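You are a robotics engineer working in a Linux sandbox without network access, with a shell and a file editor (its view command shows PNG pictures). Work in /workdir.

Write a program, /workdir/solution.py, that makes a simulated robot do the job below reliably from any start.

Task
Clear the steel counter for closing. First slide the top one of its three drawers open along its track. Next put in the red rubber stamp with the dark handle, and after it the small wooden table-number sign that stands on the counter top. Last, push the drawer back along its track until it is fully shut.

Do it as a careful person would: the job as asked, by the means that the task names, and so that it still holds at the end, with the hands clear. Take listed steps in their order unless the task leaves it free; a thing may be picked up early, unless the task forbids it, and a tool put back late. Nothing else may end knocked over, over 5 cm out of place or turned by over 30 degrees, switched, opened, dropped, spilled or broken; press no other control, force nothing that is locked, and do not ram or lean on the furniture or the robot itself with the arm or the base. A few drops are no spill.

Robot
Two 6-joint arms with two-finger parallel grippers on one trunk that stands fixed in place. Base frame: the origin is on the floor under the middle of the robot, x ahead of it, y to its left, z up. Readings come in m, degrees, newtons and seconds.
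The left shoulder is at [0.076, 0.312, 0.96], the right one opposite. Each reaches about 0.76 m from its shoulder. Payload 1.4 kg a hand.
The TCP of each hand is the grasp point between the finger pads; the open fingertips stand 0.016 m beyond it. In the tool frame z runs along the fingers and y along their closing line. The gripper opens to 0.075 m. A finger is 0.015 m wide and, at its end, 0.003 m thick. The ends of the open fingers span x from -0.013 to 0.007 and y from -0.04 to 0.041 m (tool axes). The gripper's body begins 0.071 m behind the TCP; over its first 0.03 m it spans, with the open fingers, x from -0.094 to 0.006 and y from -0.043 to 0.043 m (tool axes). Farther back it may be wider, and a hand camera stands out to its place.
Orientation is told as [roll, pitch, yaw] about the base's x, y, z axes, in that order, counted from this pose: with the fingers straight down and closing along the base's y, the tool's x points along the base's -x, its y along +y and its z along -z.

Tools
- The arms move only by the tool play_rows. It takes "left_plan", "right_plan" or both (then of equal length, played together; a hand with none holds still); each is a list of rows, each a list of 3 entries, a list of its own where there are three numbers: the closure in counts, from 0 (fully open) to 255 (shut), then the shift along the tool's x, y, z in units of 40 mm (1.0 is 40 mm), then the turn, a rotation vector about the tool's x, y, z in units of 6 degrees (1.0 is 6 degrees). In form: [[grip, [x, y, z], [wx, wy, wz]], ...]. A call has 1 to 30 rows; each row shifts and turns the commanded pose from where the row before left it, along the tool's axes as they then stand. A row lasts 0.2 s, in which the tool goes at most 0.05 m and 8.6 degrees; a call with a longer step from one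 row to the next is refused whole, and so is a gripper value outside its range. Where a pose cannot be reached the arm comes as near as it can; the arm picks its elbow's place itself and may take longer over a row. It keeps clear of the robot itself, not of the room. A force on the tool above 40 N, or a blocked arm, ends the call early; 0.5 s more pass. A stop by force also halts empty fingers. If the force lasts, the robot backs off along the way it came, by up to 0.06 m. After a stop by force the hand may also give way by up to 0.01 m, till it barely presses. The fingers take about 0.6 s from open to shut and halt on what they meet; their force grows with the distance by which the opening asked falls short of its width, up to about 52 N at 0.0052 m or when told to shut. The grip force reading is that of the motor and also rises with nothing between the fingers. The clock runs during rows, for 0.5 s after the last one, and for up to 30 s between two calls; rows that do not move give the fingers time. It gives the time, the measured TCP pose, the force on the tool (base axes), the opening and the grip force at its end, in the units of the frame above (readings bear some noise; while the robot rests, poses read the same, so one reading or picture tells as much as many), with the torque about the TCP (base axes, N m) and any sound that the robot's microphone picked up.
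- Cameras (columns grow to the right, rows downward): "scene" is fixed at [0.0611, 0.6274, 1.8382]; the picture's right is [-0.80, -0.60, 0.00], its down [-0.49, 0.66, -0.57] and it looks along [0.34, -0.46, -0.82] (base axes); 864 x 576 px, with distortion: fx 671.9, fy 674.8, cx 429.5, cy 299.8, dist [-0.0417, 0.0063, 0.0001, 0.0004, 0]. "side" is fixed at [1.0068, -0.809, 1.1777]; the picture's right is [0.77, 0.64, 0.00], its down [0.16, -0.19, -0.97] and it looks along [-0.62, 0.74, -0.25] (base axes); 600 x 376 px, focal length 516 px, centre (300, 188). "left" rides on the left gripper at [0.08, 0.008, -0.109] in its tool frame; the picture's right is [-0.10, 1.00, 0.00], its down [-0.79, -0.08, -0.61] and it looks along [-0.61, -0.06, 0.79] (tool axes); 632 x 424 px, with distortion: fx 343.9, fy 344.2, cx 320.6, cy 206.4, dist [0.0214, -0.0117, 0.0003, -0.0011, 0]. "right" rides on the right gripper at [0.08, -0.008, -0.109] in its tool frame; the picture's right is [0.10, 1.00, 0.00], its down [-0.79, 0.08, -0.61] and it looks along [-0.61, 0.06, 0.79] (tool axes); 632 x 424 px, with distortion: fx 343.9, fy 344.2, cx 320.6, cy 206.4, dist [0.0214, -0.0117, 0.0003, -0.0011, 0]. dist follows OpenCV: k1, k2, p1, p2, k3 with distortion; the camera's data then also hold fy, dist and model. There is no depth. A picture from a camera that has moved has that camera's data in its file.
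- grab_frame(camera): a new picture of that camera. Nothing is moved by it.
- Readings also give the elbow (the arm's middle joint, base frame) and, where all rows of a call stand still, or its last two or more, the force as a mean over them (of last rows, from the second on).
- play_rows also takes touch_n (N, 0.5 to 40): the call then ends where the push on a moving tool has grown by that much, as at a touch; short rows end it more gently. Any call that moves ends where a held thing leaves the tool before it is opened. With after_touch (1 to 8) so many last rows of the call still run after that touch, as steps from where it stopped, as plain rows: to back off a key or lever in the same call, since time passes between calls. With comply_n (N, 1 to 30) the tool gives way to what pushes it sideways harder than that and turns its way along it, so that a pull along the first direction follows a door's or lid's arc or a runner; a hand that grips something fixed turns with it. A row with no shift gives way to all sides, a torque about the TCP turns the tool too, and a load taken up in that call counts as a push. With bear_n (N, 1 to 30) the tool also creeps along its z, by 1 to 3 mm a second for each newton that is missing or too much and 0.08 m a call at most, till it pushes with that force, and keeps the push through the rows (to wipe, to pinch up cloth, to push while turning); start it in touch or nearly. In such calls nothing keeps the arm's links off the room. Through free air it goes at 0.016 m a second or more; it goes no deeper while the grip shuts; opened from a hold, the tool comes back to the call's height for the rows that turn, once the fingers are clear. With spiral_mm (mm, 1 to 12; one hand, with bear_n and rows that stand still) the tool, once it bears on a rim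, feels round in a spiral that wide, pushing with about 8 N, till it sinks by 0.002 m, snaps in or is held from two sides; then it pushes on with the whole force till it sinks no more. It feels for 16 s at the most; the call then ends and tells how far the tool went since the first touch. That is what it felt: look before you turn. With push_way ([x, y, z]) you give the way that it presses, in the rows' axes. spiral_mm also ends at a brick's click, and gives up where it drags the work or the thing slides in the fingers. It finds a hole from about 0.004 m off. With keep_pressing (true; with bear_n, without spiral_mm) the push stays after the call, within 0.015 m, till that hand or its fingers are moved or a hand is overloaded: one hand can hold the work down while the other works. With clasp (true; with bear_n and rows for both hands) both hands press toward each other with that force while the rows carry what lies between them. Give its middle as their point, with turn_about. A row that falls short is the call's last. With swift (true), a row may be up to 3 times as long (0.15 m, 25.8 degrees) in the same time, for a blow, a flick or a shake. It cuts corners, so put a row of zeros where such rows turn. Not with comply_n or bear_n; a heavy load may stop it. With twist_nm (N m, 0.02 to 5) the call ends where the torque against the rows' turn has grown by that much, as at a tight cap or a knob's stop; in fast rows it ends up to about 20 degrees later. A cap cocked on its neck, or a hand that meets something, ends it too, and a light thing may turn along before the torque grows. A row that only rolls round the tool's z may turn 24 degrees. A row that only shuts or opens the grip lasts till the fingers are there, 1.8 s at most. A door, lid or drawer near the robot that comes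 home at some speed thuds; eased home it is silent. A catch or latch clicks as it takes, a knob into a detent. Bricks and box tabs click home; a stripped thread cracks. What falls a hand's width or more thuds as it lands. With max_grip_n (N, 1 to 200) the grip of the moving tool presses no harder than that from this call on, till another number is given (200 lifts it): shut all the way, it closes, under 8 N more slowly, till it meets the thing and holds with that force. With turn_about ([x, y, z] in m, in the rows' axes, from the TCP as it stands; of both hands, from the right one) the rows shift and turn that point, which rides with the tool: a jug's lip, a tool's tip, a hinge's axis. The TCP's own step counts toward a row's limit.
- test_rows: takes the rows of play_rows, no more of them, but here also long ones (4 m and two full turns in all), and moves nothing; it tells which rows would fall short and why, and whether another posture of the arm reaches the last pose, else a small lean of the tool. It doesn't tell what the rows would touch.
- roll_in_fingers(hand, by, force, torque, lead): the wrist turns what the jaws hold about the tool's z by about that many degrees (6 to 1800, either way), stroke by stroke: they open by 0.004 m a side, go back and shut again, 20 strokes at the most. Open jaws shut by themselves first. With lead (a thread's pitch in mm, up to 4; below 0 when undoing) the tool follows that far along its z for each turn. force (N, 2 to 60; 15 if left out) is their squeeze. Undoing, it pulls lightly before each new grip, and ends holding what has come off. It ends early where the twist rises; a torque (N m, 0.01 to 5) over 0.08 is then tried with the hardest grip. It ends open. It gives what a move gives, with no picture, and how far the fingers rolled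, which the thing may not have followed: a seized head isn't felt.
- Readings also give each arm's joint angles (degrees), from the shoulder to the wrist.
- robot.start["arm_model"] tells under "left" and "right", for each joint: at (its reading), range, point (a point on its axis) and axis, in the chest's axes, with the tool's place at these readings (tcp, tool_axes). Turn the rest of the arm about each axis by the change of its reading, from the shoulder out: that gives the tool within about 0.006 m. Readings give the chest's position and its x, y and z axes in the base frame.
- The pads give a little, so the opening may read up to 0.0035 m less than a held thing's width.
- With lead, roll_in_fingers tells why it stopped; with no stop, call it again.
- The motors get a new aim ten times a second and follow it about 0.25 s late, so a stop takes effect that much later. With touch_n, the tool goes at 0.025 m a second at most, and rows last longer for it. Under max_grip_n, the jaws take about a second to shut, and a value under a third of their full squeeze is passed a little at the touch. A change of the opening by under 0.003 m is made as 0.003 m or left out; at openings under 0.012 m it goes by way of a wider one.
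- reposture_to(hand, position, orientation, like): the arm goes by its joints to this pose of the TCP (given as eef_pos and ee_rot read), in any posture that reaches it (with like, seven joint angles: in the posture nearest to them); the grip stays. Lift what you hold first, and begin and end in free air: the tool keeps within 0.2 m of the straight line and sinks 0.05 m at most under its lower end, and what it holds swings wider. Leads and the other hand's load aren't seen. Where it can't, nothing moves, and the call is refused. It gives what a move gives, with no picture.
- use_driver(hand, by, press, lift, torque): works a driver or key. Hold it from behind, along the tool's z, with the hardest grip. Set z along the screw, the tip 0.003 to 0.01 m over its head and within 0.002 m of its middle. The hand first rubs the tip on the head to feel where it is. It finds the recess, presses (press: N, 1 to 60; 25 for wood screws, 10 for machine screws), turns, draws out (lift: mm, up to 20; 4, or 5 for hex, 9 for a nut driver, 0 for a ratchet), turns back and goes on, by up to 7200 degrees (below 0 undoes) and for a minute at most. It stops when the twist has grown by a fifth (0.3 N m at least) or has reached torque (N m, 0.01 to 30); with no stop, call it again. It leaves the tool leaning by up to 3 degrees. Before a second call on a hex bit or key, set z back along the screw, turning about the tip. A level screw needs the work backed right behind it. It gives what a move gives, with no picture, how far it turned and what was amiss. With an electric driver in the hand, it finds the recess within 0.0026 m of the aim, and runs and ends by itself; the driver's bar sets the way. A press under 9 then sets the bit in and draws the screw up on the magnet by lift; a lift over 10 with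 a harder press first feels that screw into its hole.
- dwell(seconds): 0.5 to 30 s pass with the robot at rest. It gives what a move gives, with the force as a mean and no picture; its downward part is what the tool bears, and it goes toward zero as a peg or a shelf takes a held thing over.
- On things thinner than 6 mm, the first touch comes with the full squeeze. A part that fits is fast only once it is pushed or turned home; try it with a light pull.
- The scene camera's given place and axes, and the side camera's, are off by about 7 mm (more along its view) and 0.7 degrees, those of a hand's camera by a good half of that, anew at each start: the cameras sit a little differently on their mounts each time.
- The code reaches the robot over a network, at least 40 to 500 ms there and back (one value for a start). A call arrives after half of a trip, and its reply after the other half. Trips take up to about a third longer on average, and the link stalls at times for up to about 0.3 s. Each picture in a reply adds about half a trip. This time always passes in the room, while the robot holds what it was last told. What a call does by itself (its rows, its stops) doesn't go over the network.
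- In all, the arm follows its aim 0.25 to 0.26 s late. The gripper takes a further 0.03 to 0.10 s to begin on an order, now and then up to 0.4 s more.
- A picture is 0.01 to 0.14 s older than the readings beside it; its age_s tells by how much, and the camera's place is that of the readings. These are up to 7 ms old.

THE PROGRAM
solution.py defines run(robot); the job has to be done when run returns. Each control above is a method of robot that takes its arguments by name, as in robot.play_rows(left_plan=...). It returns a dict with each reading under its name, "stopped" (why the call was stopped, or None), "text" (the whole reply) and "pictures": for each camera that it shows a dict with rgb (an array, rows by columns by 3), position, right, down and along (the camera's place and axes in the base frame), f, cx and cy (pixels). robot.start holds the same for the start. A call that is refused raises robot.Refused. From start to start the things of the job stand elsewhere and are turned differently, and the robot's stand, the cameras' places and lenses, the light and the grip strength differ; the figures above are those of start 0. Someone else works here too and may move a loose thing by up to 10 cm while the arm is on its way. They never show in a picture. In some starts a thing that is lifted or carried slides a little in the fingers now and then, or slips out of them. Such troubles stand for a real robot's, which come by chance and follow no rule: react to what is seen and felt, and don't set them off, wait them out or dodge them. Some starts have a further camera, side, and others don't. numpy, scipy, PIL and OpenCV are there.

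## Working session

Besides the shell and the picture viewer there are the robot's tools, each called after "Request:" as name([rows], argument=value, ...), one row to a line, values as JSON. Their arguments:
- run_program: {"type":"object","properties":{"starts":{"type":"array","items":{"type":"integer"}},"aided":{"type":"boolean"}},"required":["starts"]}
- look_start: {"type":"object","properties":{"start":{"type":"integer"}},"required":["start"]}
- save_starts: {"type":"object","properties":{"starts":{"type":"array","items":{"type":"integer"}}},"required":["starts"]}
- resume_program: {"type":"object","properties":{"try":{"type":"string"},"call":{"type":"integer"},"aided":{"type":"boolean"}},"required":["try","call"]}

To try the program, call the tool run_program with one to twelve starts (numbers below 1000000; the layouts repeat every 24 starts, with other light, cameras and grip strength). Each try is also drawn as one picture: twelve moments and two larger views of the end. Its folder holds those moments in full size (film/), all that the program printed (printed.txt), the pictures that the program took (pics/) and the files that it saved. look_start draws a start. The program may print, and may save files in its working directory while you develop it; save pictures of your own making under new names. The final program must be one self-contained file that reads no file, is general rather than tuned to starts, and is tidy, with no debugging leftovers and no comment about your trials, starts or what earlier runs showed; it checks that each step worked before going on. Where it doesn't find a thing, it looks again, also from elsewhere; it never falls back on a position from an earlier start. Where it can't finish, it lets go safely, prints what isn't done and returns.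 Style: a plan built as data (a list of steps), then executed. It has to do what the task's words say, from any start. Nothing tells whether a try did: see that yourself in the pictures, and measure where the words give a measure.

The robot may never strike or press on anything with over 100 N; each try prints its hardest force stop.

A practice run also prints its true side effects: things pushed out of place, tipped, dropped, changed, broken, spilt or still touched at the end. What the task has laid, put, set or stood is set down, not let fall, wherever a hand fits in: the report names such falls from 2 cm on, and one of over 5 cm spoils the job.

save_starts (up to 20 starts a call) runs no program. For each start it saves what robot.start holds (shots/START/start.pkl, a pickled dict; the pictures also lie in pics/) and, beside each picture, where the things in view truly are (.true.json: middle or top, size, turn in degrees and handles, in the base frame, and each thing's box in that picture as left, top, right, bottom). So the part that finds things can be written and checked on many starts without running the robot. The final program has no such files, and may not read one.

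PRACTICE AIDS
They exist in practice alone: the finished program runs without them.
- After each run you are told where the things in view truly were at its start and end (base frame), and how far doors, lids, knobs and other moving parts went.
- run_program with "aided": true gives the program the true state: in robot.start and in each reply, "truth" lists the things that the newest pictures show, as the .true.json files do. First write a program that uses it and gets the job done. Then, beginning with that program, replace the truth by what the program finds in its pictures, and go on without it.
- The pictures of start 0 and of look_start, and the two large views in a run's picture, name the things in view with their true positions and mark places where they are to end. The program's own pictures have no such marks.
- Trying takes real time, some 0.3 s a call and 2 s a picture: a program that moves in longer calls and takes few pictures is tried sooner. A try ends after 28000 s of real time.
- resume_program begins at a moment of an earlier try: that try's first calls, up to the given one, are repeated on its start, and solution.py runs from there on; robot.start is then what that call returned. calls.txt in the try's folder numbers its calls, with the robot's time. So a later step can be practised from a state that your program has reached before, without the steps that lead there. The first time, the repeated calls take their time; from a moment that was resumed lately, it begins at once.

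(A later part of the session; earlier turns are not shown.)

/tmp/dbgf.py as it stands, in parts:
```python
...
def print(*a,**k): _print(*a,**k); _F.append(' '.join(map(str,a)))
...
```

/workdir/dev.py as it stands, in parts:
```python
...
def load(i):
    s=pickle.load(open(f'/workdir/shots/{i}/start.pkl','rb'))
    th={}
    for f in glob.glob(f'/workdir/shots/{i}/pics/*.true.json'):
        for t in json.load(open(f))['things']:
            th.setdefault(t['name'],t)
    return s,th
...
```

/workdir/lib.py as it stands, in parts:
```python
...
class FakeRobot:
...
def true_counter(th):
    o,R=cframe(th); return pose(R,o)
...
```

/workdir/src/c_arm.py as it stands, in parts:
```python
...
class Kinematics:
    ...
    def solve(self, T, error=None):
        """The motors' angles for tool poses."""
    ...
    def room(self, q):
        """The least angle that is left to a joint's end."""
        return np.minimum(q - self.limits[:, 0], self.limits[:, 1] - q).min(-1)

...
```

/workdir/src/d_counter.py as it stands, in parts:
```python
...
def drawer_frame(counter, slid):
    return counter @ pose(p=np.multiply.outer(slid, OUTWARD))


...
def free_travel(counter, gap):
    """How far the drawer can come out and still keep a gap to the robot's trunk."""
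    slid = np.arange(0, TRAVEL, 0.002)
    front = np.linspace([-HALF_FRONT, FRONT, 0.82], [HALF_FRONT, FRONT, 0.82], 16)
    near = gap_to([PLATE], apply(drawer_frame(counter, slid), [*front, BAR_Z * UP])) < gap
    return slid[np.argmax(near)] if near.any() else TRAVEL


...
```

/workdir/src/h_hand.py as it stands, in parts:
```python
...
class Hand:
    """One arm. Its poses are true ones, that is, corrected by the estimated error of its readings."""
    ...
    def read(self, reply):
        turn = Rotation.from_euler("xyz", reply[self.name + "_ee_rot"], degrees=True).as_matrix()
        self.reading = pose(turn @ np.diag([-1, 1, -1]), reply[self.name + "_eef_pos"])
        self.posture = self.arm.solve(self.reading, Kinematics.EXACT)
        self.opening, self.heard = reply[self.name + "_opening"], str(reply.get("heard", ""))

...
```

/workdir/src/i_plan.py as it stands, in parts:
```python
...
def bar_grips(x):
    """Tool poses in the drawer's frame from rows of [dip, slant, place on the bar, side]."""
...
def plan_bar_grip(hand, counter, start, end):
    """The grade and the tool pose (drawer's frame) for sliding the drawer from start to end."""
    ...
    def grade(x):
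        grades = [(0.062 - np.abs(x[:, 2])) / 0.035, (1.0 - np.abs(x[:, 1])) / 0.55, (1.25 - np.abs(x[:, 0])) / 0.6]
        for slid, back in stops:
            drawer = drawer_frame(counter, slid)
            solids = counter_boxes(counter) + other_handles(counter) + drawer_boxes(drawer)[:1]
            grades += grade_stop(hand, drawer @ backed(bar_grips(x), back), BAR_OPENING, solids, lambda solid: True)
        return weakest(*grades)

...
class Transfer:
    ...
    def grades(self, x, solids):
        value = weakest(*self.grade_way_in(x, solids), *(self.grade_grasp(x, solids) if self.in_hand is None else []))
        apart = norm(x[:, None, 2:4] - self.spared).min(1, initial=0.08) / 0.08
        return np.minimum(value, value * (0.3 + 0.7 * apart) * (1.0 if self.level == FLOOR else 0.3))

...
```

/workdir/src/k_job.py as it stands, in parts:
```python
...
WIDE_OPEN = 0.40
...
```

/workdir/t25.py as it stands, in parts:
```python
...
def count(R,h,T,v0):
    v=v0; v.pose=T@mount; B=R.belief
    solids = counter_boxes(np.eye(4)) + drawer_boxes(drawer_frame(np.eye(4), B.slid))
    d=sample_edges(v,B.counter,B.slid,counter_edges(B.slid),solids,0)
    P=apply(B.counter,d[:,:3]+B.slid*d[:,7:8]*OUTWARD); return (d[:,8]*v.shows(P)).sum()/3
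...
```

Request:
run_program(starts=[96,97,98,99,100,101,102,103,104,105,106,107], aided=true)

```text
start 96: the program ran to its end; ended at 308 s after 122 calls; force stops 0; side effects: none; picture: runs/014_start96/film.png
truly, at the start (base frame, m): top counter drawer middle [0.551, 0.343, 0.744], slid to 0.0 (shut 0.0, open 0.46); paid stamp middle [0.587, 0.273, 0.916], turned 39.0 degrees; table number middle [0.503, 0.256, 0.921], turned -12.0 degrees; dish cloth middle [0.422, 0.697, 0.897], its own corners [[0.524, 0.687, 0.891], [0.406, 0.666, 0.881], [0.311, 0.737, 0.881], [0.523, 0.757, 0.881]], 34% lying open; dish cloth middle [0.6, 0.611, 0.898], its own corners [[0.645, 0.714, 0.881], [0.601, 0.642, 0.881], [0.609, 0.571, 0.881], [0.69, 0.599, 0.881]], 27% lying open
truly, at the end (base frame, m): top counter drawer middle [0.551, 0.343, 0.744], slid to 0.0 (shut 0.0, open 0.46); paid stamp middle [0.436, 0.303, 0.749], turned 32.0 degrees; table number middle [0.429, 0.384, 0.754], turned -14.0 degrees; dish cloth middle [0.422, 0.697, 0.897], its own corners [[0.524, 0.687, 0.891], [0.406, 0.666, 0.881], [0.311, 0.737, 0.881], [0.523, 0.757, 0.881]], 34% lying open
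truly, parts that move: top counter drawer slides from 0 (shut) to 460 (open) mm: 0 at the start, 0 to 399.1 on the way, 0 at the end; middle counter drawer slides from 0 (shut) to 460 (open) mm: 0 at the start, 0 to 0 on the way, 0 at the end; calculator zero key slides from 0 (shut) to 2 (open) mm: -0 at the start, -0 to -0 on the way, -0 at the end; calculator four key slides from 0 (shut) to 2 (open) mm: -0 at the start, -0 to -0 on the way, -0 at the end; calculator two key slides from 0 (shut) to 2 (open) mm: -0 at the start, -0 to -0 on the way, -0 at the end; calculator divide key slides from 0 (shut) to 2 (open) mm: -0 at the start, -0 to -0 on the way, -0 at the end; calculator seven key slides from 0 (shut) to 2 (open) mm: -0 at the start, -0 to -0 on the way, -0 at the end; calculator five key slides from 0 (shut) to 2 (open) mm: -0 at the start, -0 to -0 on the way, -0 at the end
The stamp and the sign are in the top drawer, and it is shut.

start 97: the program ran to its end; ended at 323 s after 142 calls; force stops 0; side effects: none; picture: runs/014_start97/film.png
truly, at the start (base frame, m): top counter drawer middle [0.551, 0.343, 0.744], slid to 0.0 (shut 0.0, open 0.46); paid stamp middle [0.455, 0.244, 0.916], turned -100.0 degrees; table number middle [0.555, 0.216, 0.921], turned 160.0 degrees; dish cloth middle [0.422, 0.697, 0.897], its own corners [[0.524, 0.687, 0.891], [0.406, 0.666, 0.881], [0.311, 0.737, 0.881], [0.523, 0.757, 0.881]], 34% lying open; dish cloth middle [0.6, 0.611, 0.898], its own corners [[0.645, 0.714, 0.881], [0.601, 0.642, 0.881], [0.609, 0.571, 0.881], [0.69, 0.599, 0.881]], 27% lying open
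truly, at the end (base frame, m): top counter drawer middle [0.551, 0.343, 0.744], slid to 0.0 (shut 0.0, open 0.46); paid stamp middle [0.594, 0.426, 0.749], turned -85.0 degrees; table number middle [0.441, 0.419, 0.754], turned 176.0 degrees; dish cloth middle [0.422, 0.697, 0.897], its own corners [[0.524, 0.687, 0.891], [0.406, 0.666, 0.881], [0.311, 0.737, 0.881], [0.523, 0.757, 0.881]], 34% lying open
truly, parts that move: top counter drawer slides from 0 (shut) to 460 (open) mm: 0 at the start, 0 to 399.4 on the way, 0 at the end; middle counter drawer slides from 0 (shut) to 460 (open) mm: 0 at the start, 0 to 0 on the way, 0 at the end; calculator zero key slides from 0 (shut) to 2 (open) mm: -0 at the start, -0 to -0 on the way, -0 at the end; calculator two key slides from 0 (shut) to 2 (open) mm: -0 at the start, -0 to -0 on the way, -0 at the end; calculator divide key slides from 0 (shut) to 2 (open) mm: -0 at the start, -0 to -0 on the way, -0 at the end; calculator four key slides from 0 (shut) to 2 (open) mm: -0 at the start, -0 to -0 on the way, -0 at the end; calculator three key slides from 0 (shut) to 2 (open) mm: -0 at the start, -0 to -0 on the way, -0 at the end; calculator five key slides from 0 (shut) to 2 (open) mm: -0 at the start, -0 to -0 on the way, -0 at the end
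put the sign into the drawer: the sign doesn't show where it was
The stamp and the sign are in the top drawer, and it is shut.

start 98: the program ran to its end; ended at 379 s after 151 calls; force stops 0; side effects: none; picture: runs/014_start98/film.png
truly, at the start (base frame, m): top counter drawer middle [0.601, 0.393, 0.744], slid to 0.0 (shut 0.0, open 0.46); paid stamp middle [0.638, 0.2, 0.916], turned -117.0 degrees; table number middle [0.391, 0.265, 0.921], turned -102.0 degrees; dish cloth middle [0.472, 0.747, 0.897], its own corners [[0.574, 0.737, 0.891], [0.456, 0.716, 0.881], [0.361, 0.787, 0.881], [0.573, 0.807, 0.881]], 34% lying open
truly, at the end (base frame, m): top counter drawer middle [0.601, 0.393, 0.744], slid to 0.0 (shut 0.0, open 0.46); paid stamp middle [0.645, 0.476, 0.749], turned -76.0 degrees; table number middle [0.493, 0.424, 0.754], turned -91.0 degrees; dish cloth middle [0.472, 0.747, 0.897], its own corners [[0.574, 0.737, 0.891], [0.456, 0.716, 0.881], [0.361, 0.787, 0.881], [0.573, 0.807, 0.881]], 34% lying open
truly, parts that move: top counter drawer slides from 0 (shut) to 460 (open) mm: 0 at the start, 0 to 399.6 on the way, 0 at the end; middle counter drawer slides from 0 (shut) to 460 (open) mm: 0 at the start, 0 to 0 on the way, 0 at the end; calculator zero key slides from 0 (shut) to 2 (open) mm: -0 at the start, -0 to -0 on the way, -0 at the end; calculator divide key slides from 0 (shut) to 2 (open) mm: -0 at the start, -0 to -0 on the way, -0 at the end; calculator two key slides from 0 (shut) to 2 (open) mm: -0 at the start, -0 to -0 on the way, -0 at the end; calculator equals key slides from 0 (shut) to 2 (open) mm: -0 at the start, -0 to -0 on the way, -0 at the end; calculator three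 key slides from 0 (shut) to 2 (open) mm: -0 at the start, -0 to -0 on the way, -0 at the end
put the sign into the drawer: the sign can't go on: stopped in row 6 (left hand): the held thing left the tool; the commanded pose is now the measured one
put the sign into the drawer: the sign has slipped out of the fingers
The stamp and the sign are in the top drawer, and it is shut.

start 99: the program ran to its end; ended at 274 s after 127 calls; force stops 0; side effects: none; picture: runs/014_start99/film.png
truly, at the start (base frame, m): top counter drawer middle [0.551, 0.343, 0.744], slid to 0.0 (shut 0.0, open 0.46); paid stamp middle [0.539, 0.281, 0.916], turned 153.0 degrees; table number middle [0.43, 0.236, 0.921], turned 154.0 degrees; dish cloth middle [0.422, 0.697, 0.897], its own corners [[0.524, 0.687, 0.891], [0.406, 0.666, 0.881], [0.311, 0.737, 0.881], [0.523, 0.757, 0.881]], 34% lying open; dish cloth middle [0.6, 0.611, 0.898], its own corners [[0.645, 0.714, 0.881], [0.601, 0.642, 0.881], [0.609, 0.571, 0.881], [0.69, 0.599, 0.881]], 27% lying open; middle counter drawer middle [0.551, 0.337, 0.544], slid to 0.0 (shut 0.0, open 0.46)
truly, at the end (base frame, m): top counter drawer middle [0.551, 0.343, 0.744], slid to -0.0 (shut 0.0, open 0.46); paid stamp middle [0.593, 0.43, 0.749], turned 106.0 degrees; table number middle [0.433, 0.414, 0.754], turned 166.0 degrees; dish cloth middle [0.422, 0.697, 0.897], its own corners [[0.524, 0.687, 0.891], [0.406, 0.666, 0.881], [0.311, 0.737, 0.881], [0.523, 0.757, 0.881]], 34% lying open
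truly, parts that move: top counter drawer slides from 0 (shut) to 460 (open) mm: 0 at the start, 0 to 398.2 on the way, -0 at the end; middle counter drawer slides from 0 (shut) to 460 (open) mm: 0 at the start, 0 to 0 on the way, 0 at the end; calculator one key slides from 0 (shut) to 2 (open) mm: -0 at the start, -0 to -0 on the way, -0 at the end; calculator zero key slides from 0 (shut) to 2 (open) mm: -0 at the start, -0 to -0 on the way, -0 at the end; calculator four key slides from 0 (shut) to 2 (open) mm: -0 at the start, -0 to -0 on the way, -0 at the end; calculator two key slides from 0 (shut) to 2 (open) mm: -0 at the start, -0 to -0 on the way, -0 at the end; calculator divide key slides from 0 (shut) to 2 (open) mm: -0 at the start, -0 to -0 on the way, -0 at the end; calculator five key slides from 0 (shut) to 2 (open) mm: -0 at the start, -0 to -0 on the way, -0 at the end
The stamp and the sign are in the top drawer, and it is shut.

start 100: the program ran to its end; ended at 289 s after 124 calls; force stops 0; side effects: none; picture: runs/014_start100/film.png
truly, at the start (base frame, m): top counter drawer middle [0.551, 0.343, 0.744], slid to 0.0 (shut 0.0, open 0.46); paid stamp middle [0.455, 0.24, 0.916], turned -92.0 degrees; table number middle [0.398, 0.144, 0.921], turned -94.0 degrees; dish cloth middle [0.422, 0.697, 0.897], its own corners [[0.524, 0.687, 0.891], [0.406, 0.666, 0.881], [0.311, 0.737, 0.881], [0.523, 0.757, 0.881]], 34% lying open; dish cloth middle [0.6, 0.611, 0.898], its own corners [[0.645, 0.714, 0.881], [0.601, 0.642, 0.881], [0.609, 0.571, 0.881], [0.69, 0.599, 0.881]], 27% lying open; middle counter drawer middle [0.551, 0.337, 0.544], slid to 0.0 (shut 0.0, open 0.46)
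truly, at the end (base frame, m): top counter drawer middle [0.551, 0.343, 0.744], slid to 0.0 (shut 0.0, open 0.46); paid stamp middle [0.418, 0.425, 0.749], turned -84.0 degrees; table number middle [0.499, 0.392, 0.754], turned -116.0 degrees; dish cloth middle [0.422, 0.697, 0.897], its own corners [[0.524, 0.687, 0.891], [0.406, 0.666, 0.881], [0.311, 0.737, 0.881], [0.523, 0.757, 0.881]], 34% lying open
truly, parts that move: top counter drawer slides from 0 (shut) to 460 (open) mm: 0 at the start, 0 to 396.9 on the way, 0 at the end; middle counter drawer slides from 0 (shut) to 460 (open) mm: 0 at the start, 0 to 0 on the way, 0 at the end; calculator clear key slides from 0 (shut) to 2 (open) mm: -0 at the start, -0 to -0 on the way, -0 at the end; calculator zero key slides from 0 (shut) to 2 (open) mm: -0 at the start, -0 to -0 on the way, -0 at the end; calculator divide key slides from 0 (shut) to 2 (open) mm: -0 at the start, -0 to -0 on the way, -0 at the end; calculator two key slides from 0 (shut) to 2 (open) mm: -0 at the start, -0 to -0 on the way, -0 at the end; calculator four key slides from 0 (shut) to 2 (open) mm: -0 at the start, -0 to -0 on the way, -0 at the end; calculator equals key slides from 0 (shut) to 2 (open) mm: -0 at the start, -0 to -0 on the way, -0 at the end
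The stamp and the sign are in the top drawer, and it is shut.

start 101: the program ran to its end; ended at 321 s after 129 calls; force stops 0; side effects: none; picture: runs/014_start101/film.png
truly, at the start (base frame, m): top counter drawer middle [0.601, 0.393, 0.744], slid to 0.0 (shut 0.0, open 0.46); paid stamp middle [0.557, 0.276, 0.916], turned 178.0 degrees; table number middle [0.452, 0.351, 0.921], turned 94.0 degrees; dish cloth middle [0.472, 0.747, 0.897], its own corners [[0.574, 0.737, 0.891], [0.456, 0.716, 0.881], [0.361, 0.787, 0.881], [0.573, 0.807, 0.881]], 34% lying open; dish cloth middle [0.65, 0.661, 0.898], its own corners [[0.695, 0.764, 0.881], [0.651, 0.692, 0.881], [0.659, 0.621, 0.881], [0.74, 0.649, 0.881]], 27% lying open
truly, at the end (base frame, m): top counter drawer middle [0.601, 0.393, 0.744], slid to -0.0 (shut 0.0, open 0.46); paid stamp middle [0.557, 0.366, 0.749], turned 92.0 degrees; table number middle [0.478, 0.456, 0.754], turned 90.0 degrees; dish cloth middle [0.472, 0.747, 0.897], its own corners [[0.574, 0.737, 0.891], [0.456, 0.716, 0.881], [0.361, 0.787, 0.881], [0.573, 0.807, 0.881]], 34% lying open
truly, parts that move: top counter drawer slides from 0 (shut) to 460 (open) mm: 0 at the start, 0 to 398.1 on the way, -0 at the end; middle counter drawer slides from 0 (shut) to 460 (open) mm: 0 at the start, 0 to 0 on the way, 0 at the end; calculator clear key slides from 0 (shut) to 2 (open) mm: -0 at the start, -0 to -0 on the way, -0 at the end; calculator one key slides from 0 (shut) to 2 (open) mm: -0 at the start, -0 to -0 on the way, -0 at the end; calculator zero key slides from 0 (shut) to 2 (open) mm: -0 at the start, -0 to -0 on the way, -0 at the end; calculator two key slides from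 0 (shut) to 2 (open) mm: -0 at the start, -0 to -0 on the way, -0 at the end; calculator four key slides from 0 (shut) to 2 (open) mm: -0 at the start, -0 to -0 on the way, -0 at the end; calculator divide key slides from 0 (shut) to 2 (open) mm: -0 at the start, -0 to -0 on the way, -0 at the end
The stamp and the sign are in the top drawer, and it is shut.

start 102: the program ran to its end; ended at 334 s after 128 calls; force stops 0; side effects: none; picture: runs/014_start102/film.png
truly, at the start (base frame, m): top counter drawer middle [0.551, 0.343, 0.744], slid to 0.0 (shut 0.0, open 0.46); paid stamp middle [0.459, 0.264, 0.916], turned -168.0 degrees; table number middle [0.421, 0.168, 0.921], turned -130.0 degrees; dish cloth middle [0.422, 0.697, 0.897], its own corners [[0.524, 0.687, 0.891], [0.406, 0.666, 0.881], [0.311, 0.737, 0.881], [0.523, 0.757, 0.881]], 34% lying open; dish cloth middle [0.6, 0.611, 0.898], its own corners [[0.645, 0.714, 0.881], [0.601, 0.642, 0.881], [0.609, 0.571, 0.881], [0.69, 0.599, 0.881]], 27% lying open; middle counter drawer middle [0.551, 0.337, 0.544], slid to 0.0 (shut 0.0, open 0.46)
truly, at the end (base frame, m): top counter drawer middle [0.551, 0.343, 0.744], slid to 0.0 (shut 0.0, open 0.46); paid stamp middle [0.431, 0.342, 0.749], turned 178.0 degrees; table number middle [0.473, 0.423, 0.754], turned -107.0 degrees; dish cloth middle [0.422, 0.697, 0.897], its own corners [[0.524, 0.687, 0.891], [0.406, 0.666, 0.881], [0.311, 0.737, 0.881], [0.523, 0.757, 0.881]], 34% lying open
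truly, parts that move: top counter drawer slides from 0 (shut) to 460 (open) mm: 0 at the start, 0 to 398.1 on the way, 0 at the end; middle counter drawer slides from 0 (shut) to 460 (open) mm: 0 at the start, 0 to 0 on the way, 0 at the end; calculator clear key slides from 0 (shut) to 2 (open) mm: -0 at the start, -0 to -0 on the way, -0 at the end; calculator zero key slides from 0 (shut) to 2 (open) mm: -0 at the start, -0 to -0 on the way, -0 at the end
The stamp and the sign are in the top drawer, and it is shut.

start 103: the program ran to its end; ended at 320 s after 129 calls; force stops 0; side effects: none; picture: runs/014_start103/film.png
truly, at the start (base frame, m): top counter drawer middle [0.601, 0.393, 0.744], slid to 0.0 (shut 0.0, open 0.46); paid stamp middle [0.486, 0.19, 0.916], turned 73.0 degrees; table number middle [0.482, 0.295, 0.921], turned -70.0 degrees; dish cloth middle [0.472, 0.747, 0.897], its own corners [[0.574, 0.737, 0.891], [0.456, 0.716, 0.881], [0.361, 0.787, 0.881], [0.573, 0.807, 0.881]], 34% lying open; dish cloth middle [0.65, 0.661, 0.898], its own corners [[0.695, 0.764, 0.881], [0.651, 0.692, 0.881], [0.659, 0.621, 0.881], [0.74, 0.649, 0.881]], 27% lying open
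truly, at the end (base frame, m): top counter drawer middle [0.601, 0.393, 0.744], slid to 0.0 (shut 0.0, open 0.46); paid stamp middle [0.558, 0.351, 0.749], turned -4.0 degrees; table number middle [0.486, 0.451, 0.754], turned -87.0 degrees; dish cloth middle [0.472, 0.747, 0.897], its own corners [[0.574, 0.737, 0.891], [0.456, 0.716, 0.881], [0.361, 0.787, 0.881], [0.573, 0.807, 0.881]], 34% lying open
truly, parts that move: top counter drawer slides from 0 (shut) to 460 (open) mm: 0 at the start, 0 to 396.9 on the way, 0 at the end; middle counter drawer slides from 0 (shut) to 460 (open) mm: 0 at the start, 0 to 0 on the way, 0 at the end
The stamp and the sign are in the top drawer, and it is shut.

start 104: the program ran to its end; ended at 317 s after 133 calls; force stops 0; side effects: none; picture: runs/014_start104/film.png
truly, at the start (base frame, m): top counter drawer middle [0.551, 0.343, 0.744], slid to 0.0 (shut 0.0, open 0.46); paid stamp middle [0.503, 0.154, 0.916], turned 41.0 degrees; table number middle [0.425, 0.22, 0.921], turned -165.0 degrees; dish cloth middle [0.422, 0.697, 0.897], its own corners [[0.524, 0.687, 0.891], [0.406, 0.666, 0.881], [0.311, 0.737, 0.881], [0.523, 0.757, 0.881]], 34% lying open; dish cloth middle [0.6, 0.611, 0.898], its own corners [[0.645, 0.714, 0.881], [0.601, 0.642, 0.881], [0.609, 0.571, 0.881], [0.69, 0.599, 0.881]], 27% lying open; middle counter drawer middle [0.551, 0.337, 0.544], slid to 0.0 (shut 0.0, open 0.46)
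truly, at the end (base frame, m): top counter drawer middle [0.551, 0.343, 0.744], slid to 0.0 (shut 0.0, open 0.46); paid stamp middle [0.439, 0.314, 0.749], turned 45.0 degrees; table number middle [0.438, 0.413, 0.754], turned 166.0 degrees; dish cloth middle [0.422, 0.697, 0.897], its own corners [[0.524, 0.687, 0.891], [0.406, 0.666, 0.881], [0.311, 0.737, 0.881], [0.523, 0.757, 0.881]], 34% lying open
truly, parts that move: top counter drawer slides from 0 (shut) to 460 (open) mm: 0 at the start, 0 to 397.1 on the way, 0 at the end; middle counter drawer slides from 0 (shut) to 460 (open) mm: 0 at the start, 0 to 0 on the way, 0 at the end; calculator clear key slides from 0 (shut) to 2 (open) mm: -0 at the start, -0 to -0 on the way, -0 at the end
The stamp and the sign are in the top drawer, and it is shut.

start 105: the program ran to its end; ended at 309 s after 127 calls; force stops 0; side effects: none; picture: runs/014_start105/film.png
truly, at the start (base frame, m): top counter drawer middle [0.551, 0.343, 0.744], slid to 0.0 (shut 0.0, open 0.46); paid stamp middle [0.493, 0.16, 0.916], turned 125.0 degrees; table number middle [0.405, 0.138, 0.921], turned -140.0 degrees; dish cloth middle [0.422, 0.697, 0.897], its own corners [[0.524, 0.687, 0.891], [0.406, 0.666, 0.881], [0.311, 0.737, 0.881], [0.523, 0.757, 0.881]], 34% lying open; dish cloth middle [0.6, 0.611, 0.898], its own corners [[0.645, 0.714, 0.881], [0.601, 0.642, 0.881], [0.609, 0.571, 0.881], [0.69, 0.599, 0.881]], 27% lying open; middle counter drawer middle [0.551, 0.337, 0.544], slid to 0.0 (shut 0.0, open 0.46)
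truly, at the end (base frame, m): top counter drawer middle [0.551, 0.343, 0.744], slid to 0.0 (shut 0.0, open 0.46); paid stamp middle [0.438, 0.315, 0.749], turned 130.0 degrees; table number middle [0.503, 0.388, 0.754], turned -114.0 degrees; dish cloth middle [0.422, 0.697, 0.897], its own corners [[0.524, 0.687, 0.891], [0.406, 0.666, 0.881], [0.311, 0.737, 0.881], [0.523, 0.757, 0.881]], 34% lying open
truly, parts that move: top counter drawer slides from 0 (shut) to 460 (open) mm: 0 at the start, 0 to 396.5 on the way, 0 at the end; middle counter drawer slides from 0 (shut) to 460 (open) mm: 0 at the start, 0 to 0 on the way, 0 at the end; calculator clear key slides from 0 (shut) to 2 (open) mm: -0 at the start, -0 to -0 on the way, -0 at the end
The stamp and the sign are in the top drawer, and it is shut.

start 106: the program ran to its end; ended at 247 s after 114 calls; force stops 0; side effects: none; picture: runs/014_start106/film.png
truly, at the start (base frame, m): top counter drawer middle [0.703, 0.206, 0.744], slid to 0.0 (shut 0.0, open 0.46); paid stamp middle [0.588, 0.12, 0.916], turned 116.0 degrees; table number middle [0.53, 0.231, 0.921], turned -22.0 degrees
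truly, at the end (base frame, m): top counter drawer middle [0.703, 0.206, 0.744], slid to -0.0 (shut 0.0, open 0.46); paid stamp middle [0.665, 0.214, 0.749], turned 139.0 degrees; table number middle [0.609, 0.268, 0.754], turned -38.0 degrees
truly, parts that move: top counter drawer slides from 0 (shut) to 460 (open) mm: 0 at the start, 0 to 308.8 on the way, -0 at the end; middle counter drawer slides from 0 (shut) to 460 (open) mm: 0 at the start, 0 to 0 on the way, 0 at the end; calculator clear key slides from 0 (shut) to 2 (open) mm: -0 at the start, -0 to -0 on the way, -0 at the end; calculator one key slides from 0 (shut) to 2 (open) mm: -0 at the start, -0 to -0 on the way, -0 at the end; calculator zero key slides from 0 (shut) to 2 (open) mm: -0 at the start, -0 to -0 on the way, -0 at the end
The stamp and the sign are in the top drawer, and it is shut.

start 107: the program ran to its end; ended at 357 s after 138 calls; force stops 0; side effects: none; picture: runs/014_start107/film.png
truly, at the start (base frame, m): top counter drawer middle [0.601, 0.493, 0.744], slid to 0.0 (shut 0.0, open 0.46); paid stamp middle [0.599, 0.323, 0.916], turned -29.0 degrees; table number middle [0.4, 0.405, 0.921], turned 140.0 degrees; dish cloth middle [0.472, 0.847, 0.897], its own corners [[0.574, 0.837, 0.891], [0.456, 0.816, 0.881], [0.361, 0.887, 0.881], [0.573, 0.907, 0.881]], 34% lying open
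truly, at the end (base frame, m): top counter drawer middle [0.601, 0.492, 0.744], slid to 0.0004 (shut 0.0, open 0.46); paid stamp middle [0.721, 0.577, 0.749], turned -27.0 degrees; table number middle [0.604, 0.569, 0.754], turned 173.0 degrees
truly, parts that move: top counter drawer slides from 0 (shut) to 460 (open) mm: 0 at the start, 0 to 392.1 on the way, 0.4 at the end; middle counter drawer slides from 0 (shut) to 460 (open) mm: 0 at the start, 0 to 0 on the way, 0 at the end; calculator clear key slides from 0 (shut) to 2 (open) mm: -0 at the start, -0 to -0 on the way, -0 at the end; calculator zero key slides from 0 (shut) to 2 (open) mm: -0 at the start, -0 to -0 on the way, -0 at the end; calculator one key slides from 0 (shut) to 2 (open) mm: -0 at the start, -0 to -0 on the way, -0 at the end; calculator divide key slides from 0 (shut) to 2 (open) mm: -0 at the start, -0 to -0 on the way, -0 at the end; left takeaway cupboard door turns from 0 (shut) to 100 (open) degrees: 0 at the start, 0 to 0 on the way, 0 at the end
The stamp and the sign are in the top drawer, and it is shut.
```

```bash
cd /workdir; grep -n "left the tool" -B14 -A22 runs/014_start98/dbg.txt | cut -c1-170 | head -60; echo; tail -14 runs/014_start107/dbg.txt | cut -c1-170
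```

```text
63-[82 205s]    sees sign m 0.57 [0.3935 0.266  0.9213] upright err [2. 1. 0.] yaw 0 tilt 0
64-[82 205s] adjust sign left level 0.713 h1 g 0.44 tilt -24 spot (-113,292) tuck  0
65-[84 211s] look left q 0.37 n 4.1 slid 0.4011 bar err [-0.6  1.1  0. ] slid err 1.5
66-[84 211s]    sees sign m 0.60 [0.3977 0.2656 0.9205] upright err [ 7.  1. -0.] yaw -0 tilt 0
67-[84 211s] adjust sign left level 0.713 h1 g 0.45 tilt -24 spot (-113,292) tuck  0
68-[86 217s] reach miss [-0.9 -0.8  0. ]
69-[87 217s] look left q 0.35 n 3.3 slid 0.4011 bar err [-0.6  1.1  0. ] slid err 1.5
70-[87 217s]    sees sign m 0.59 [0.3963 0.2665 0.9216] upright err [5. 1. 1.] yaw 1 tilt 0
71-[87 217s] adjust sign left level 0.713 h1 g 0.45 tilt -24 spot (-113,292) tuck  0
72-[89 223s] reach miss [0.  0.6 1.8]
73-[90 225s] grip left 0 -> 0.0594
74-[90 225s]    held sign open 0.0594 point [-3.9  0.  -1.6] lean 0.0 err [ 5.  2. -0.] yaw 1 tilt 0
75-[92 227s] look left q 0.30 n 2.7 slid 0.4011 bar err [-0.6  1.1  0. ] slid err 1.5
76-[92 227s] adjust sign left level 0.713 h1 g 0.66 tilt -23 spot (-112,293) tuck  0
77:[93 231s]   !! stopped in row 6 (left hand): the held thing left the tool; the commanded pose is now the measured one | None | []
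78-[94 231s] look left q 0.33 n 3.1 slid 0.4012 bar err [-0.6  1.   0. ] slid err 1.6
79-[94 231s] adjust sign left level 0.713 h1 g 0.66 tilt -23 spot (-112,293) tuck  0
80:put the sign into the drawer: the sign can't go on: stopped in row 6 (left hand): the held thing left the tool; the commanded pose is now the measured one
81-[94 231s] adjust sign left level 0.713 h1 g 0.66 tilt -23 spot (-112,293) tuck  0
82-put the sign into the drawer: the sign has slipped out of the fingers
83-[98 247s] grip left 0.075 -> 0.075
84-[99 247s] look scene q 0.37 n 12.1 slid 0.4012 bar err [-0.7  0.9  0. ] slid err 1.6
85-[99 247s]    sees sign m 0.63 [0.4318 0.2174 0.9212] upright err [1. 3. 0.] yaw 0 tilt 0
86-[99 247s]    sees stamp m 0.40 [0.6468 0.0811 0.7488] upright err [ 2.  5. -0.] yaw 5 tilt 0
87-[99 247s] plan sign left level 0.713 h1 g 0.45 tilt -25 spot (-112,291) tuck  0
88-[101 260s] look left q 0.38 n 2.0 slid 0.4012 bar err [-0.6  0.6  0. ] slid err 1.6
89-[101 260s]    sees sign m 0.62 [0.4329 0.2144 0.9216] upright err [2. 0. 1.] yaw 0 tilt 0
90-[101 260s]    sees stamp m 0.58 [0.6523 0.0734 0.7476] upright err [ 7. -3. -1.] yaw 3 tilt 0
91-[101 260s] adjust sign left level 0.713 h1 g 0.45 tilt -25 spot (-112,291) tuck  0
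92-[103 267s] look left q 0.36 n 2.3 slid 0.4013 bar err [-0.7  0.5  0. ] slid err 1.7
93-[103 267s]    sees sign m 0.53 [0.4366 0.2147 0.9209] upright err [ 6.  1. -0.] yaw -0 tilt 0
94-[103 267s]    sees stamp m 0.60 [0.6512 0.074  0.7486] upright err [ 6. -2. -0.] yaw 2 tilt 0
95-[103 267s] adjust sign left level 0.713 h1 g 0.44 tilt -25 spot (-112,291) tuck  0
96-[105 274s] reach miss [-1.2 -0.7 -0.4]
97-[106 274s] look left q 0.32 n 1.9 slid 0.4013 bar err [-0.8  0.7  0. ] slid err 1.7
98-[106 274s]    sees sign m 0.51 [0.4365 0.2146 0.9217] upright err [6. 1. 1.] yaw 2 tilt 0
99-[106 274s]    sees stamp m 0.48 [0.6511 0.075  0.7504] upright err [ 6. -1.  1.] yaw 4 tilt 0
100-[106 274s] adjust sign left level 0.713 h1 g 0.45 tilt -25 spot (-112,291) tuck  0
101-[107 281s] reach miss [ 0.2 -0.7 -1.8]
102-[108 282s] grip left 0 -> 0.0594

[122 323s] slide to -0.0041: slid 0.0009 lag [-5.9  3.1  1.6] force [-1.3 -0.4 -0.2] 0.0003
[123 325s] slide to -0.0041: slid 0.0009 lag [-5.8  3.1  1.6] force [-0.4 -0.9 -0.2] 0.0003
[124 326s] slide to -0.0041: slid 0.0009 lag [-5.9  3.1  1.6] force [-0.9 -0.9 -0.8] 0.0003
[125 328s] slide to -0.0041: slid 0.0009 lag [-5.9  3.   1.6] force [-0.7 -0.4  1.1] 0.0003
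[126 330s] slide to -0.0041: slid 0.0009 lag [-5.8  3.   1.6] force [-0.5  0.  -0.9] 0.0003
[127 332s] slide to -0.0041: slid 0.0009 lag [-5.8  3.   1.6] force [-0.4 -0.1 -0.2] 0.0004
[128 333s] slide to -0.0041: slid 0.0008 lag [-5.8  2.9  1.6] force [-1.1 -0.8  0.8] 0.0004
[129 335s] slide to -0.0042: slid 0.0008 lag [-5.8  2.9  1.6] force [ 0.2 -0.  -0.6] 0.0004
[131 338s] grip right 0.0419 -> 0.0417
[133 341s] look right q 0.27 n 3.0 slid -0.0004 bar err [-0.1  5.2  0. ] slid err -0.8
[135 345s] grip right 0.075 -> 0.0747
[136 345s] look right q 0.32 n 6.0 slid 0.0002 bar err [-0.1  4.5  0. ] slid err -0.2
The stamp and the sign are in the top drawer, and it is shut.
[138 357s] cpu 67
```

View /workdir/runs/014_start107/film.png

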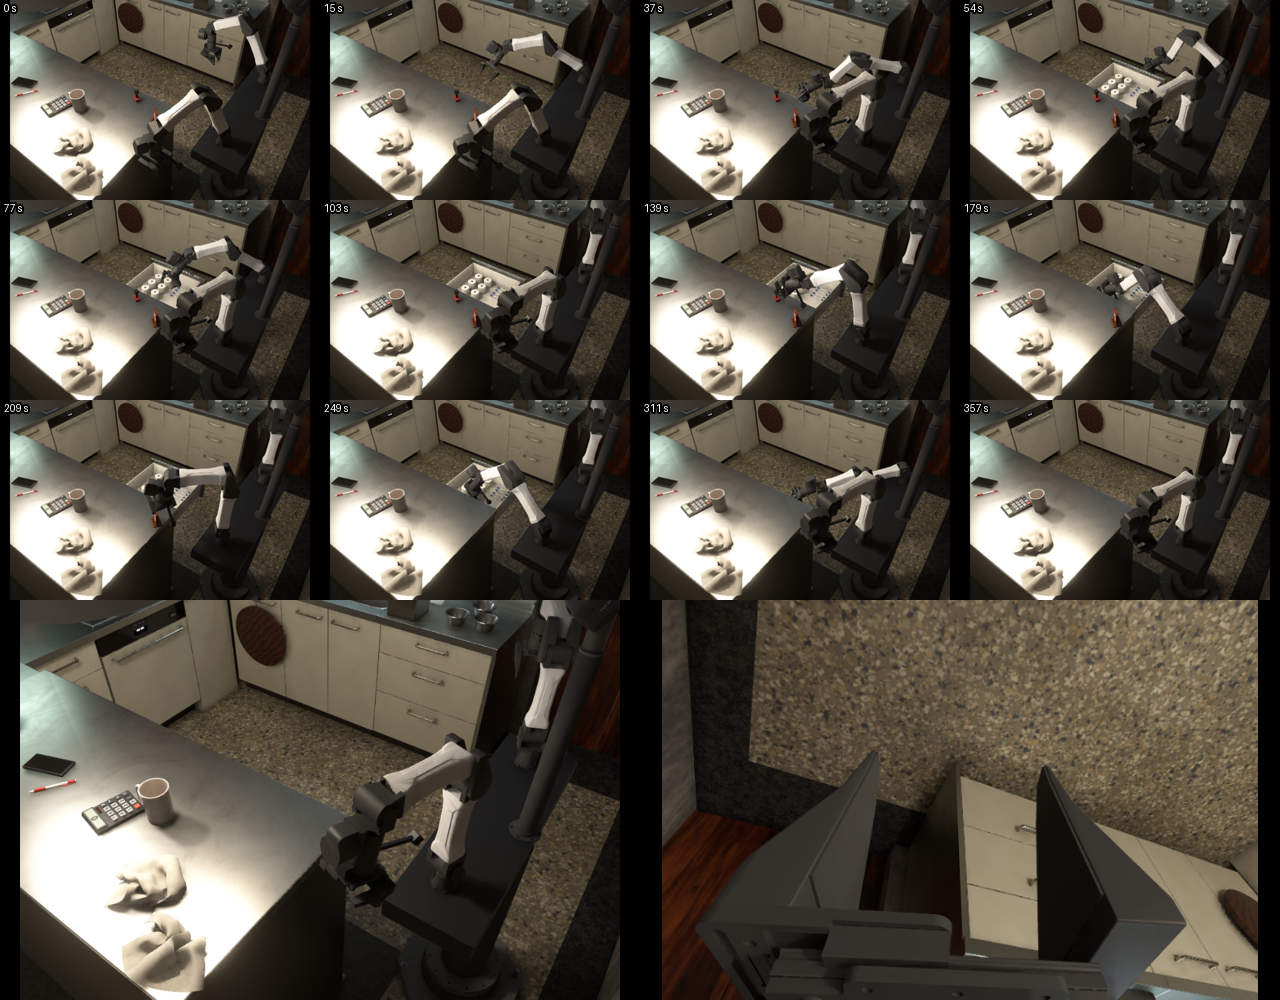

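```bash
cd /workdir && cat src/c_arm.py && python - <<'E'
import pickle
L=pickle.load(open('runs/014_start107/log.pkl','rb'))
for k in range(112,124):
    n,a,o=L[k]
    if n=='play_rows': print(k,o['right_joint angles'],o['right_eef_pos'],[round(x,3) for x in a['right_plan'][-1][1]])
E
```

```text
# ---------------------------------------------------------------- arm kinematics and paths

FULL_OPENING = 0.075
MARGIN = np.radians(4)  # the least room that a planned pose leaves to a joint's end


def beads(a, b, radius, count):
    return np.c_[np.linspace(a, b, count), np.full(count, radius)]


PLATE = Box([-0.09, -0.45, 0.79], [0.161, 0.45, 0.85])
TRUNK = [PLATE, Box([-0.09, -0.09, 0], [0.09, 0.09, 0.8]), Box([-0.09, -0.04, 0.8], [0.0, 0.04, 1.8]),
         Box([-1, -1, 0], [-0.15, 1, 2])]  # the last one is the unseen room behind the robot
UPPER_ARM = np.vstack([beads([0, 0, 0.03], [0, 0, 0.21], 0.042, 5), [[0, 0, 0.264, 0.055]]])
FOREARM = np.vstack([beads([0, 0, 0.06], [0.2, 0, 0.06], 0.036, 6), [[0.245, 0, 0.06, 0.042]]])
WRIST = np.array([[0.04, 0, 0.04, 0.03], [0.074, 0, 0.045, 0.036], [0.074, 0, 0.07, 0.036]])
PALM = np.vstack([
    beads([-0.044, 0, -0.17], [-0.044, 0, -0.115], 0.032, 3),
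    np.c_[grid([-0.078, -0.044, -0.01], [-0.03, 0, 0.03], [-0.083]), np.full(9, 0.02)],
    beads([0.0, 0, -0.14], [0.06, 0, -0.128], 0.012, 4), [[0.088, 0, -0.12, 0.024]]])
FINGER = np.array([  # y counts from the pad
    [0.002, 0.001, 0.012, 0.005], [-0.007, 0.001, 0.012, 0.005], [0.001, 0.002, 0.0, 0.006],
    [-0.011, 0.002, 0.0, 0.006], [0.0, 0.004, -0.015, 0.007], [-0.02, 0.004, -0.015, 0.007],
    [-0.002, 0.007, -0.033, 0.01], [-0.03, 0.007, -0.033, 0.01], [-0.004, 0.011, -0.058, 0.014],
    [-0.03, 0.011, -0.058, 0.014], [-0.055, 0.011, -0.058, 0.014], [-0.085, 0.013, -0.066, 0.014]])


def hand_spheres(opening):
    finger = FINGER + [0, opening / 2, 0, 0]
    return np.vstack([PALM, finger, finger * [1, -1, 1, 1]])


class Kinematics:
    """Closed-form kinematics of one arm: a yaw, three pitches, a side swing and a roll.

    An error is [six joint offsets, a shift]; the offsets leave the grasp point true at HOME.
    """

    AHEAD = np.array([[0.0, 0, 1], [0, 1, 0], [-1, 0, 0]])
    HOME = np.radians([0, 27, 3, 60, 0, 0])
    EXACT = np.zeros(9)

    def __init__(self, model, chest):
        joints = [0, 1, 3, 4, 5, 6]
        point, axis = np.array(model["point"])[joints], np.array(model["axis"])[joints]
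        centre = point[4] + axis[4] * ((point[5] - point[4]) @ axis[4])
        self.base = np.r_[point[0, :2], point[1, 2]] + chest
        self.offset = norm((point[1] - point[0])[:2])
        self.upper, self.fore = norm(point[2] - point[1]), norm(point[3] - point[2])
        self.wrist = norm(centre - point[3])
        self.grasp = np.array(model["tool_axes"]) @ (model["tcp"] - centre)
        turn = np.arccos(unit(point[2] - point[1]) @ unit(point[3] - point[2]))
        self.square = turn - np.radians(model["at"][3] - 90)  # the elbow's turn where it reads 90
        self.limits = np.radians(np.array(model["range"])[joints] - [[0], [0], [90], [0], [90], [0]])
        self.limits[0] = np.radians([-140, 140])
        self.limits[2, 0] = np.radians(12) - self.square  # clear of the stretched elbow
        self.error = self.EXACT

    def chain(self, q, base):
        upper = pose(rot(2, q[..., 0]), base) @ pose(rot(1, q[..., 1]), [self.offset, 0, 0])
        fore = upper @ pose(rot(1, q[..., 2]), [0, 0, self.upper])
        wrist = fore @ pose(rot(1, q[..., 3]), rot(1, self.square) @ UP * self.fore)
        hand = wrist @ pose(rot(2, q[..., 4]) @ rot(0, q[..., 5]) @ self.AHEAD, [self.wrist, 0, 0])
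        return upper, fore, wrist, hand @ pose(p=self.grasp)

    def foot(self, error):
        true, read = (self.chain(self.HOME + e[..., :6], self.base)[3] for e in (error, self.EXACT))
        return self.base + (read - true)[..., :3, 3] + error[..., 6:9]

    def links(self, q, error=None):
        """Frames of the upper arm, forearm, wrist and tool at the motors' angles."""
        error = self.error if error is None else error
        return self.chain(q + error[..., :6], self.foot(error))

    def tool(self, q, error=None):
        return self.links(q, error)[3]

    def solve(self, T, error=None):
        """The motors' angles for tool poses."""
        error = self.error if error is None else error
        w = place_of(T, -self.grasp) - self.foot(error)
        yaw = np.arctan2(w[..., 1], w[..., 0])
        M = rot(2, -yaw) @ T[..., :3, :3] @ self.AHEAD.T
        pitch = np.arctan2(-M[..., 2, 0], M[..., 0, 0])
        out = norm(w[..., :2]) - self.offset - self.wrist * np.cos(pitch)
        rise = w[..., 2] + self.wrist * np.sin(pitch)
        a, b, c = self.upper, self.fore, np.hypot(out, rise)
        shoulder = np.arctan2(out, rise) - np.arccos(np.clip((a * a + c * c - b * b) / (2 * a * c), -1, 1))
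        elbow = np.arccos(np.clip((c * c - a * a - b * b) / (2 * a * b), -1, 1)) - self.square
        swing, roll = np.arcsin(np.clip(M[..., 1, 0], -1, 1)), np.arctan2(-M[..., 1, 2], M[..., 1, 1])
        return np.stack([yaw, shoulder, elbow, pitch - shoulder - elbow, swing, roll], -1) - error[:6]

    def room(self, q):
        """The least angle that is left to a joint's end."""
        return np.minimum(q - self.limits[:, 0], self.limits[:, 1] - q).min(-1)

    def spheres(self, q, in_hand):
        parts = [UPPER_ARM, FOREARM, WRIST, in_hand]
        centres = np.concatenate([apply(T, s[:, :3]) for T, s in zip(self.links(q), parts)], -2)
        return centres, np.concatenate([s[:, 3] for s in parts])

    def gaps(self, q, in_hand, obstacles):
        """The arm's distances from each obstacle, the trunk, its upper arm, its own foot and its own yaw axis."""
        centres, radii = self.spheres(q, in_hand)
        gaps = [gap_to([solid], centres, radii) for solid in obstacles + TRUNK]
        outer = len(UPPER_ARM) + len(FOREARM)
        for k in range(4):
            apart = norm(centres[..., outer:, :] - centres[..., k:k + 1, :])
            gaps.append((apart - radii[outer:]).min(-1) - radii[k])
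        gaps.append((norm(centres[..., outer:, :] - self.base + 0.06 * UP) - radii[outer:]).min(-1) - 0.06)
        gaps.append(dot(centres[..., outer + 1, :] - self.base, rot(2, q[..., 0])[..., 0]) - 0.06)
        return np.array(gaps)

    def clearance(self, q, in_hand, obstacles):
        return self.gaps(q, in_hand, obstacles).min(0)

    def route(self, start, goal, in_hand, obstacles):
        """Tool poses along a free way between two postures, or None. A random tree grows from each end."""
        ends = np.array([start, goal])
        end_gaps, end_poses = self.gaps(ends, in_hand, obstacles), self.tool(ends)
        end_gaps = np.minimum(end_gaps, np.maximum(end_gaps.min(0), 0.007)) - 0.003

        def leg(a, b):
            return np.linspace(a, b, 2 + int(np.abs(b - a).max() / 0.035))

        def free_part(a, b):
            """The last free posture on the way from a to b, or None where all of the way is free."""
            q = leg(a, b)
            from_ends = np.abs(q[:, None] - ends).max(-1)
            needed = np.minimum(wanted, (end_gaps[:, None] + widening * from_ends).min(-1))
            blocked = (self.gaps(q, in_hand, obstacles) < needed).any(0)
            return q[max(0, np.argmax(blocked) - 2)] if blocked.any() else None

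        def grow(tree, target):
            branch = min(tree, key=lambda branch: norm(branch[-1] - target))
            stop = free_part(branch[-1], target)
            tree.append(branch + [target if stop is None else stop])
            return stop is None

        def somewhere(T, spread):
            """A posture near the direct way, or one with the tool drawn back and raised from a pose."""
            aside = RNG.normal(size=6) * RNG.random() * spread
            out = RNG.uniform(0, 0.3) * UP - RNG.uniform(0, 0.15) * T[:3, 2] + 0.1 * aside[:3]
            q = start + RNG.random() * (goal - start) + aside if RNG.random() < 0.6 else self.solve(shifted(T, out))
            return np.clip(q, self.limits[:, 0] + MARGIN, self.limits[:, 1] - MARGIN)

        def shortened(nodes):
            """Cuts the corners of a way, from its last posture to its first."""
            nodes, way = np.vstack([leg(a, b)[:-1:4] for a, b in zip(nodes, nodes[1:])] + nodes[-1:]), []
            while len(nodes) > 1:
                k = next((k for k, q in enumerate(nodes[:-2]) if free_part(q, nodes[-1]) is None), len(nodes) - 2)
                nodes, way = nodes[:k + 1], [leg(nodes[k], nodes[-1])] + way
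            return np.vstack(way)

        for wanted, widening in ((0.035, 0.06), (0.025, 0.03), (0.015, 0.012), (0.005, 0.0)):
            trees, ways = ([[start]], [[goal]]), []
            if free_part(start, goal) is None:
                return self.tool(leg(start, goal))
            for k in range(200):
                grow(trees[k % 2], somewhere(end_poses[k % 2], 0.3 + k / 200))
                if grow(trees[1 - k % 2], trees[k % 2][-1][-1]):
                    ways.append(shortened(trees[0][-1] + trees[1][-1][::-1]))
                if len(ways) == 3:
                    break
            if ways:
                return self.tool(min(ways, key=len))
        return None


def between(A, B, shares):
    """Poses on the straight way from A to B."""
    shares = np.asarray(shares, float)[:, None]
    R = A[:3, :3] @ rotm(shares * rotv(A[:3, :3].T @ B[:3, :3]))
    return pose(R, A[:3, 3] + shares * (B[:3, 3] - A[:3, 3]))


def paced(poses, step):
    """One pose a row along a chain of poses, starting and ending gently."""
    poses = np.array(poses)
    moves = inverse(poses[:-1]) @ poses[1:]
    rows = np.maximum(norm(moves[:, :3, 3]) / step, norm(rotv(moves[:, :3, :3])) / min(0.12, 5 * step))
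    marks = np.r_[0, np.cumsum(rows + 1e-6)]
    count = int(marks[-1] + 2.2)
    speeds = np.minimum(1, 0.4 * np.minimum(np.arange(1, count + 1), np.arange(count, 0, -1)))
    at = np.interp(np.cumsum(speeds) / speeds.sum() * marks[-1], marks, np.arange(len(poses)))
    index = np.minimum(at.astype(int), len(poses) - 2)
    return np.array([between(poses[k], poses[k + 1], [s - k])[0] for k, s in zip(index, at)])


112 [36.9, 81.6, 0.0, 59.4, -48.5, 68.4, 80.1] [0.554, 0.1977, 0.8287] [0.158, 0.047, 0.251]
113 [38.0, 84.0, 0.0, 53.8, -45.4, 69.4, 80.2] [0.5553, 0.212, 0.8303] [0.063, 0.018, 0.1]
114 [41.5, 99.4, 0.0, 18.9, -26.3, 75.2, 80.3] [0.5642, 0.2591, 0.8385] [0.015, 0.011, 0.033]
115 [41.5, 100.1, 0.0, 17.1, -25.0, 75.3, 80.3] [0.565, 0.259, 0.8393] [-0.013, 0.023, 0.001]
116 [41.5, 99.8, 0.0, 17.7, -25.2, 75.3, 80.3] [0.5651, 0.2589, 0.8393] [-0.005, 0.002, -0.001]
117 [41.4, 98.8, 0.0, 19.6, -26.4, 75.1, 80.3] [0.5654, 0.258, 0.84] [-0.002, -0.001, -0.001]
118 [41.4, 98.9, 0.0, 19.7, -26.4, 75.1, 80.3] [0.565, 0.2582, 0.8395] [-0.003, 0.002, -0.0]
119 [41.4, 99.5, 0.0, 18.0, -24.9, 75.1, 80.3] [0.5653, 0.2584, 0.8388] [0.001, -0.002, -0.0]
120 [41.4, 99.5, 0.0, 18.0, -24.9, 75.1, 80.3] [0.5653, 0.2584, 0.8388] [-0.0, -0.003, -0.001]
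121 [41.4, 99.5, 0.0, 18.0, -24.8, 75.1, 80.3] [0.5653, 0.2584, 0.8388] [-0.001, -0.0, -0.0]
122 [41.4, 99.5, 0.0, 18.0, -24.8, 75.1, 80.3] [0.5653, 0.2584, 0.8388] [-0.0, -0.0, -0.0]
123 [41.4, 99.5, 0.0, 17.9, -24.8, 75.1, 80.3] [0.5653, 0.2584, 0.8388] [-0.0, -0.0, -0.0]
```

```bash
cd /workdir && export OMP_NUM_THREADS=1 && cat > t33.py <<'E'
from lib import *
for i in (0,2,11,12,10,14,16):
    st,th=load(i)[:2]; C=true_counter(th); r=FakeRobot(st); H={n:Hand(r,n) for n in('left','right')}
    goal=min(WIDE_OPEN,free_travel(C,0.007)); s=''
    for a,b in((0,goal),(goal,0),(0.004,0)):
        for n,h in H.items():
            g,G=plan_bar_grip(h,C,a,b); q=h.arm.solve(C@G)
            if g>-.5: s+=' | %s %.2f el %.0f u %.0f'%(n[0],g,np.degrees(q[2]+h.arm.square),G[0,3]*1e3)
    print(i,'%.2f'%goal,s,flush=True)
E
python t33.py; python - <<'E'
def sub(f,a,b):
    s=open(f).read(); assert s.count(a)==1,(f,a,s.count(a)); open(f,'w').write(s.replace(a,b))
sub('/workdir/src/i_plan.py','''(1.25 - np.abs(x[:, 0])) / 0.6]
        for slid''','''(1.25 - np.abs(x[:, 0])) / 0.6]
        pressed_home = hand.arm.solve(drawer_frame(counter, -0.03) @ bar_grips(x))
        grades.append(0.3 + hand.arm.room(pressed_home) / 0.4)
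        for slid''')
E
python t33.py
```

```text
0 0.40  | r 0.99 el 67 u -12 | r 0.99 el 70 u -21 | l 0.42 el 37 u -44 | r 1.00 el 76 u -23
2 0.40  | r 1.00 el 34 u -21 | r 0.99 el 30 u -14 | l 0.49 el 35 u -41 | r 1.00 el 61 u -23
11 0.40  | r 0.69 el 25 u -21 | r 0.68 el 24 u -36 | l 0.85 el 42 u -29 | r 0.99 el 28 u -26
12 0.40  | r 1.00 el 30 u 3 | r 1.00 el 29 u 18 | l 0.77 el 46 u -26 | r 1.00 el 38 u 26
10 0.31  | l -0.03 el 78 u 64 | r 0.59 el 76 u 40 | l -0.05 el 72 u 8 | r 0.59 el 83 u 39 | l 1.00 el 61 u -20 | r 1.00 el 96 u 15
14 0.31  | r 0.59 el 83 u 40 | r 0.59 el 82 u 39 | l 0.90 el 29 u -29 | r 1.00 el 97 u 23
16 0.21  | r 0.66 el 96 u 38 | r 0.66 el 96 u 38 | l 0.17 el 21 u -52 | r 1.00 el 125 u -10
0 0.40  | r 0.99 el 67 u -12 | r 0.99 el 70 u -21 | l 0.42 el 37 u -44 | r 1.00 el 46 u 15
2 0.40  | r 0.98 el 40 u -26 | r 0.98 el 39 u -19 | l 0.47 el 35 u -35 | r 1.00 el 61 u -23
11 0.40  | r 0.47 el 38 u -42 | r 0.47 el 37 u -43 | l 0.85 el 41 u -28 | r 0.61 el 38 u -39
12 0.40  | r 1.00 el 42 u -4 | r 1.00 el 48 u -18 | l 0.77 el 46 u -26 | r 1.00 el 41 u -9
10 0.31  | l -0.04 el 77 u 63 | r 0.59 el 76 u 40 | l -0.04 el 72 u 8 | r 0.59 el 81 u 40 | l 1.00 el 61 u -20 | r 1.00 el 96 u 15
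14 0.31  | r 0.59 el 81 u 40 | r 0.59 el 89 u 40 | l 0.90 el 29 u -29 | r 1.00 el 97 u 23
16 0.21  | r 0.66 el 96 u 38 | r 0.66 el 96 u 38 | l 0.18 el 20 u -52 | r 1.00 el 125 u -10
```

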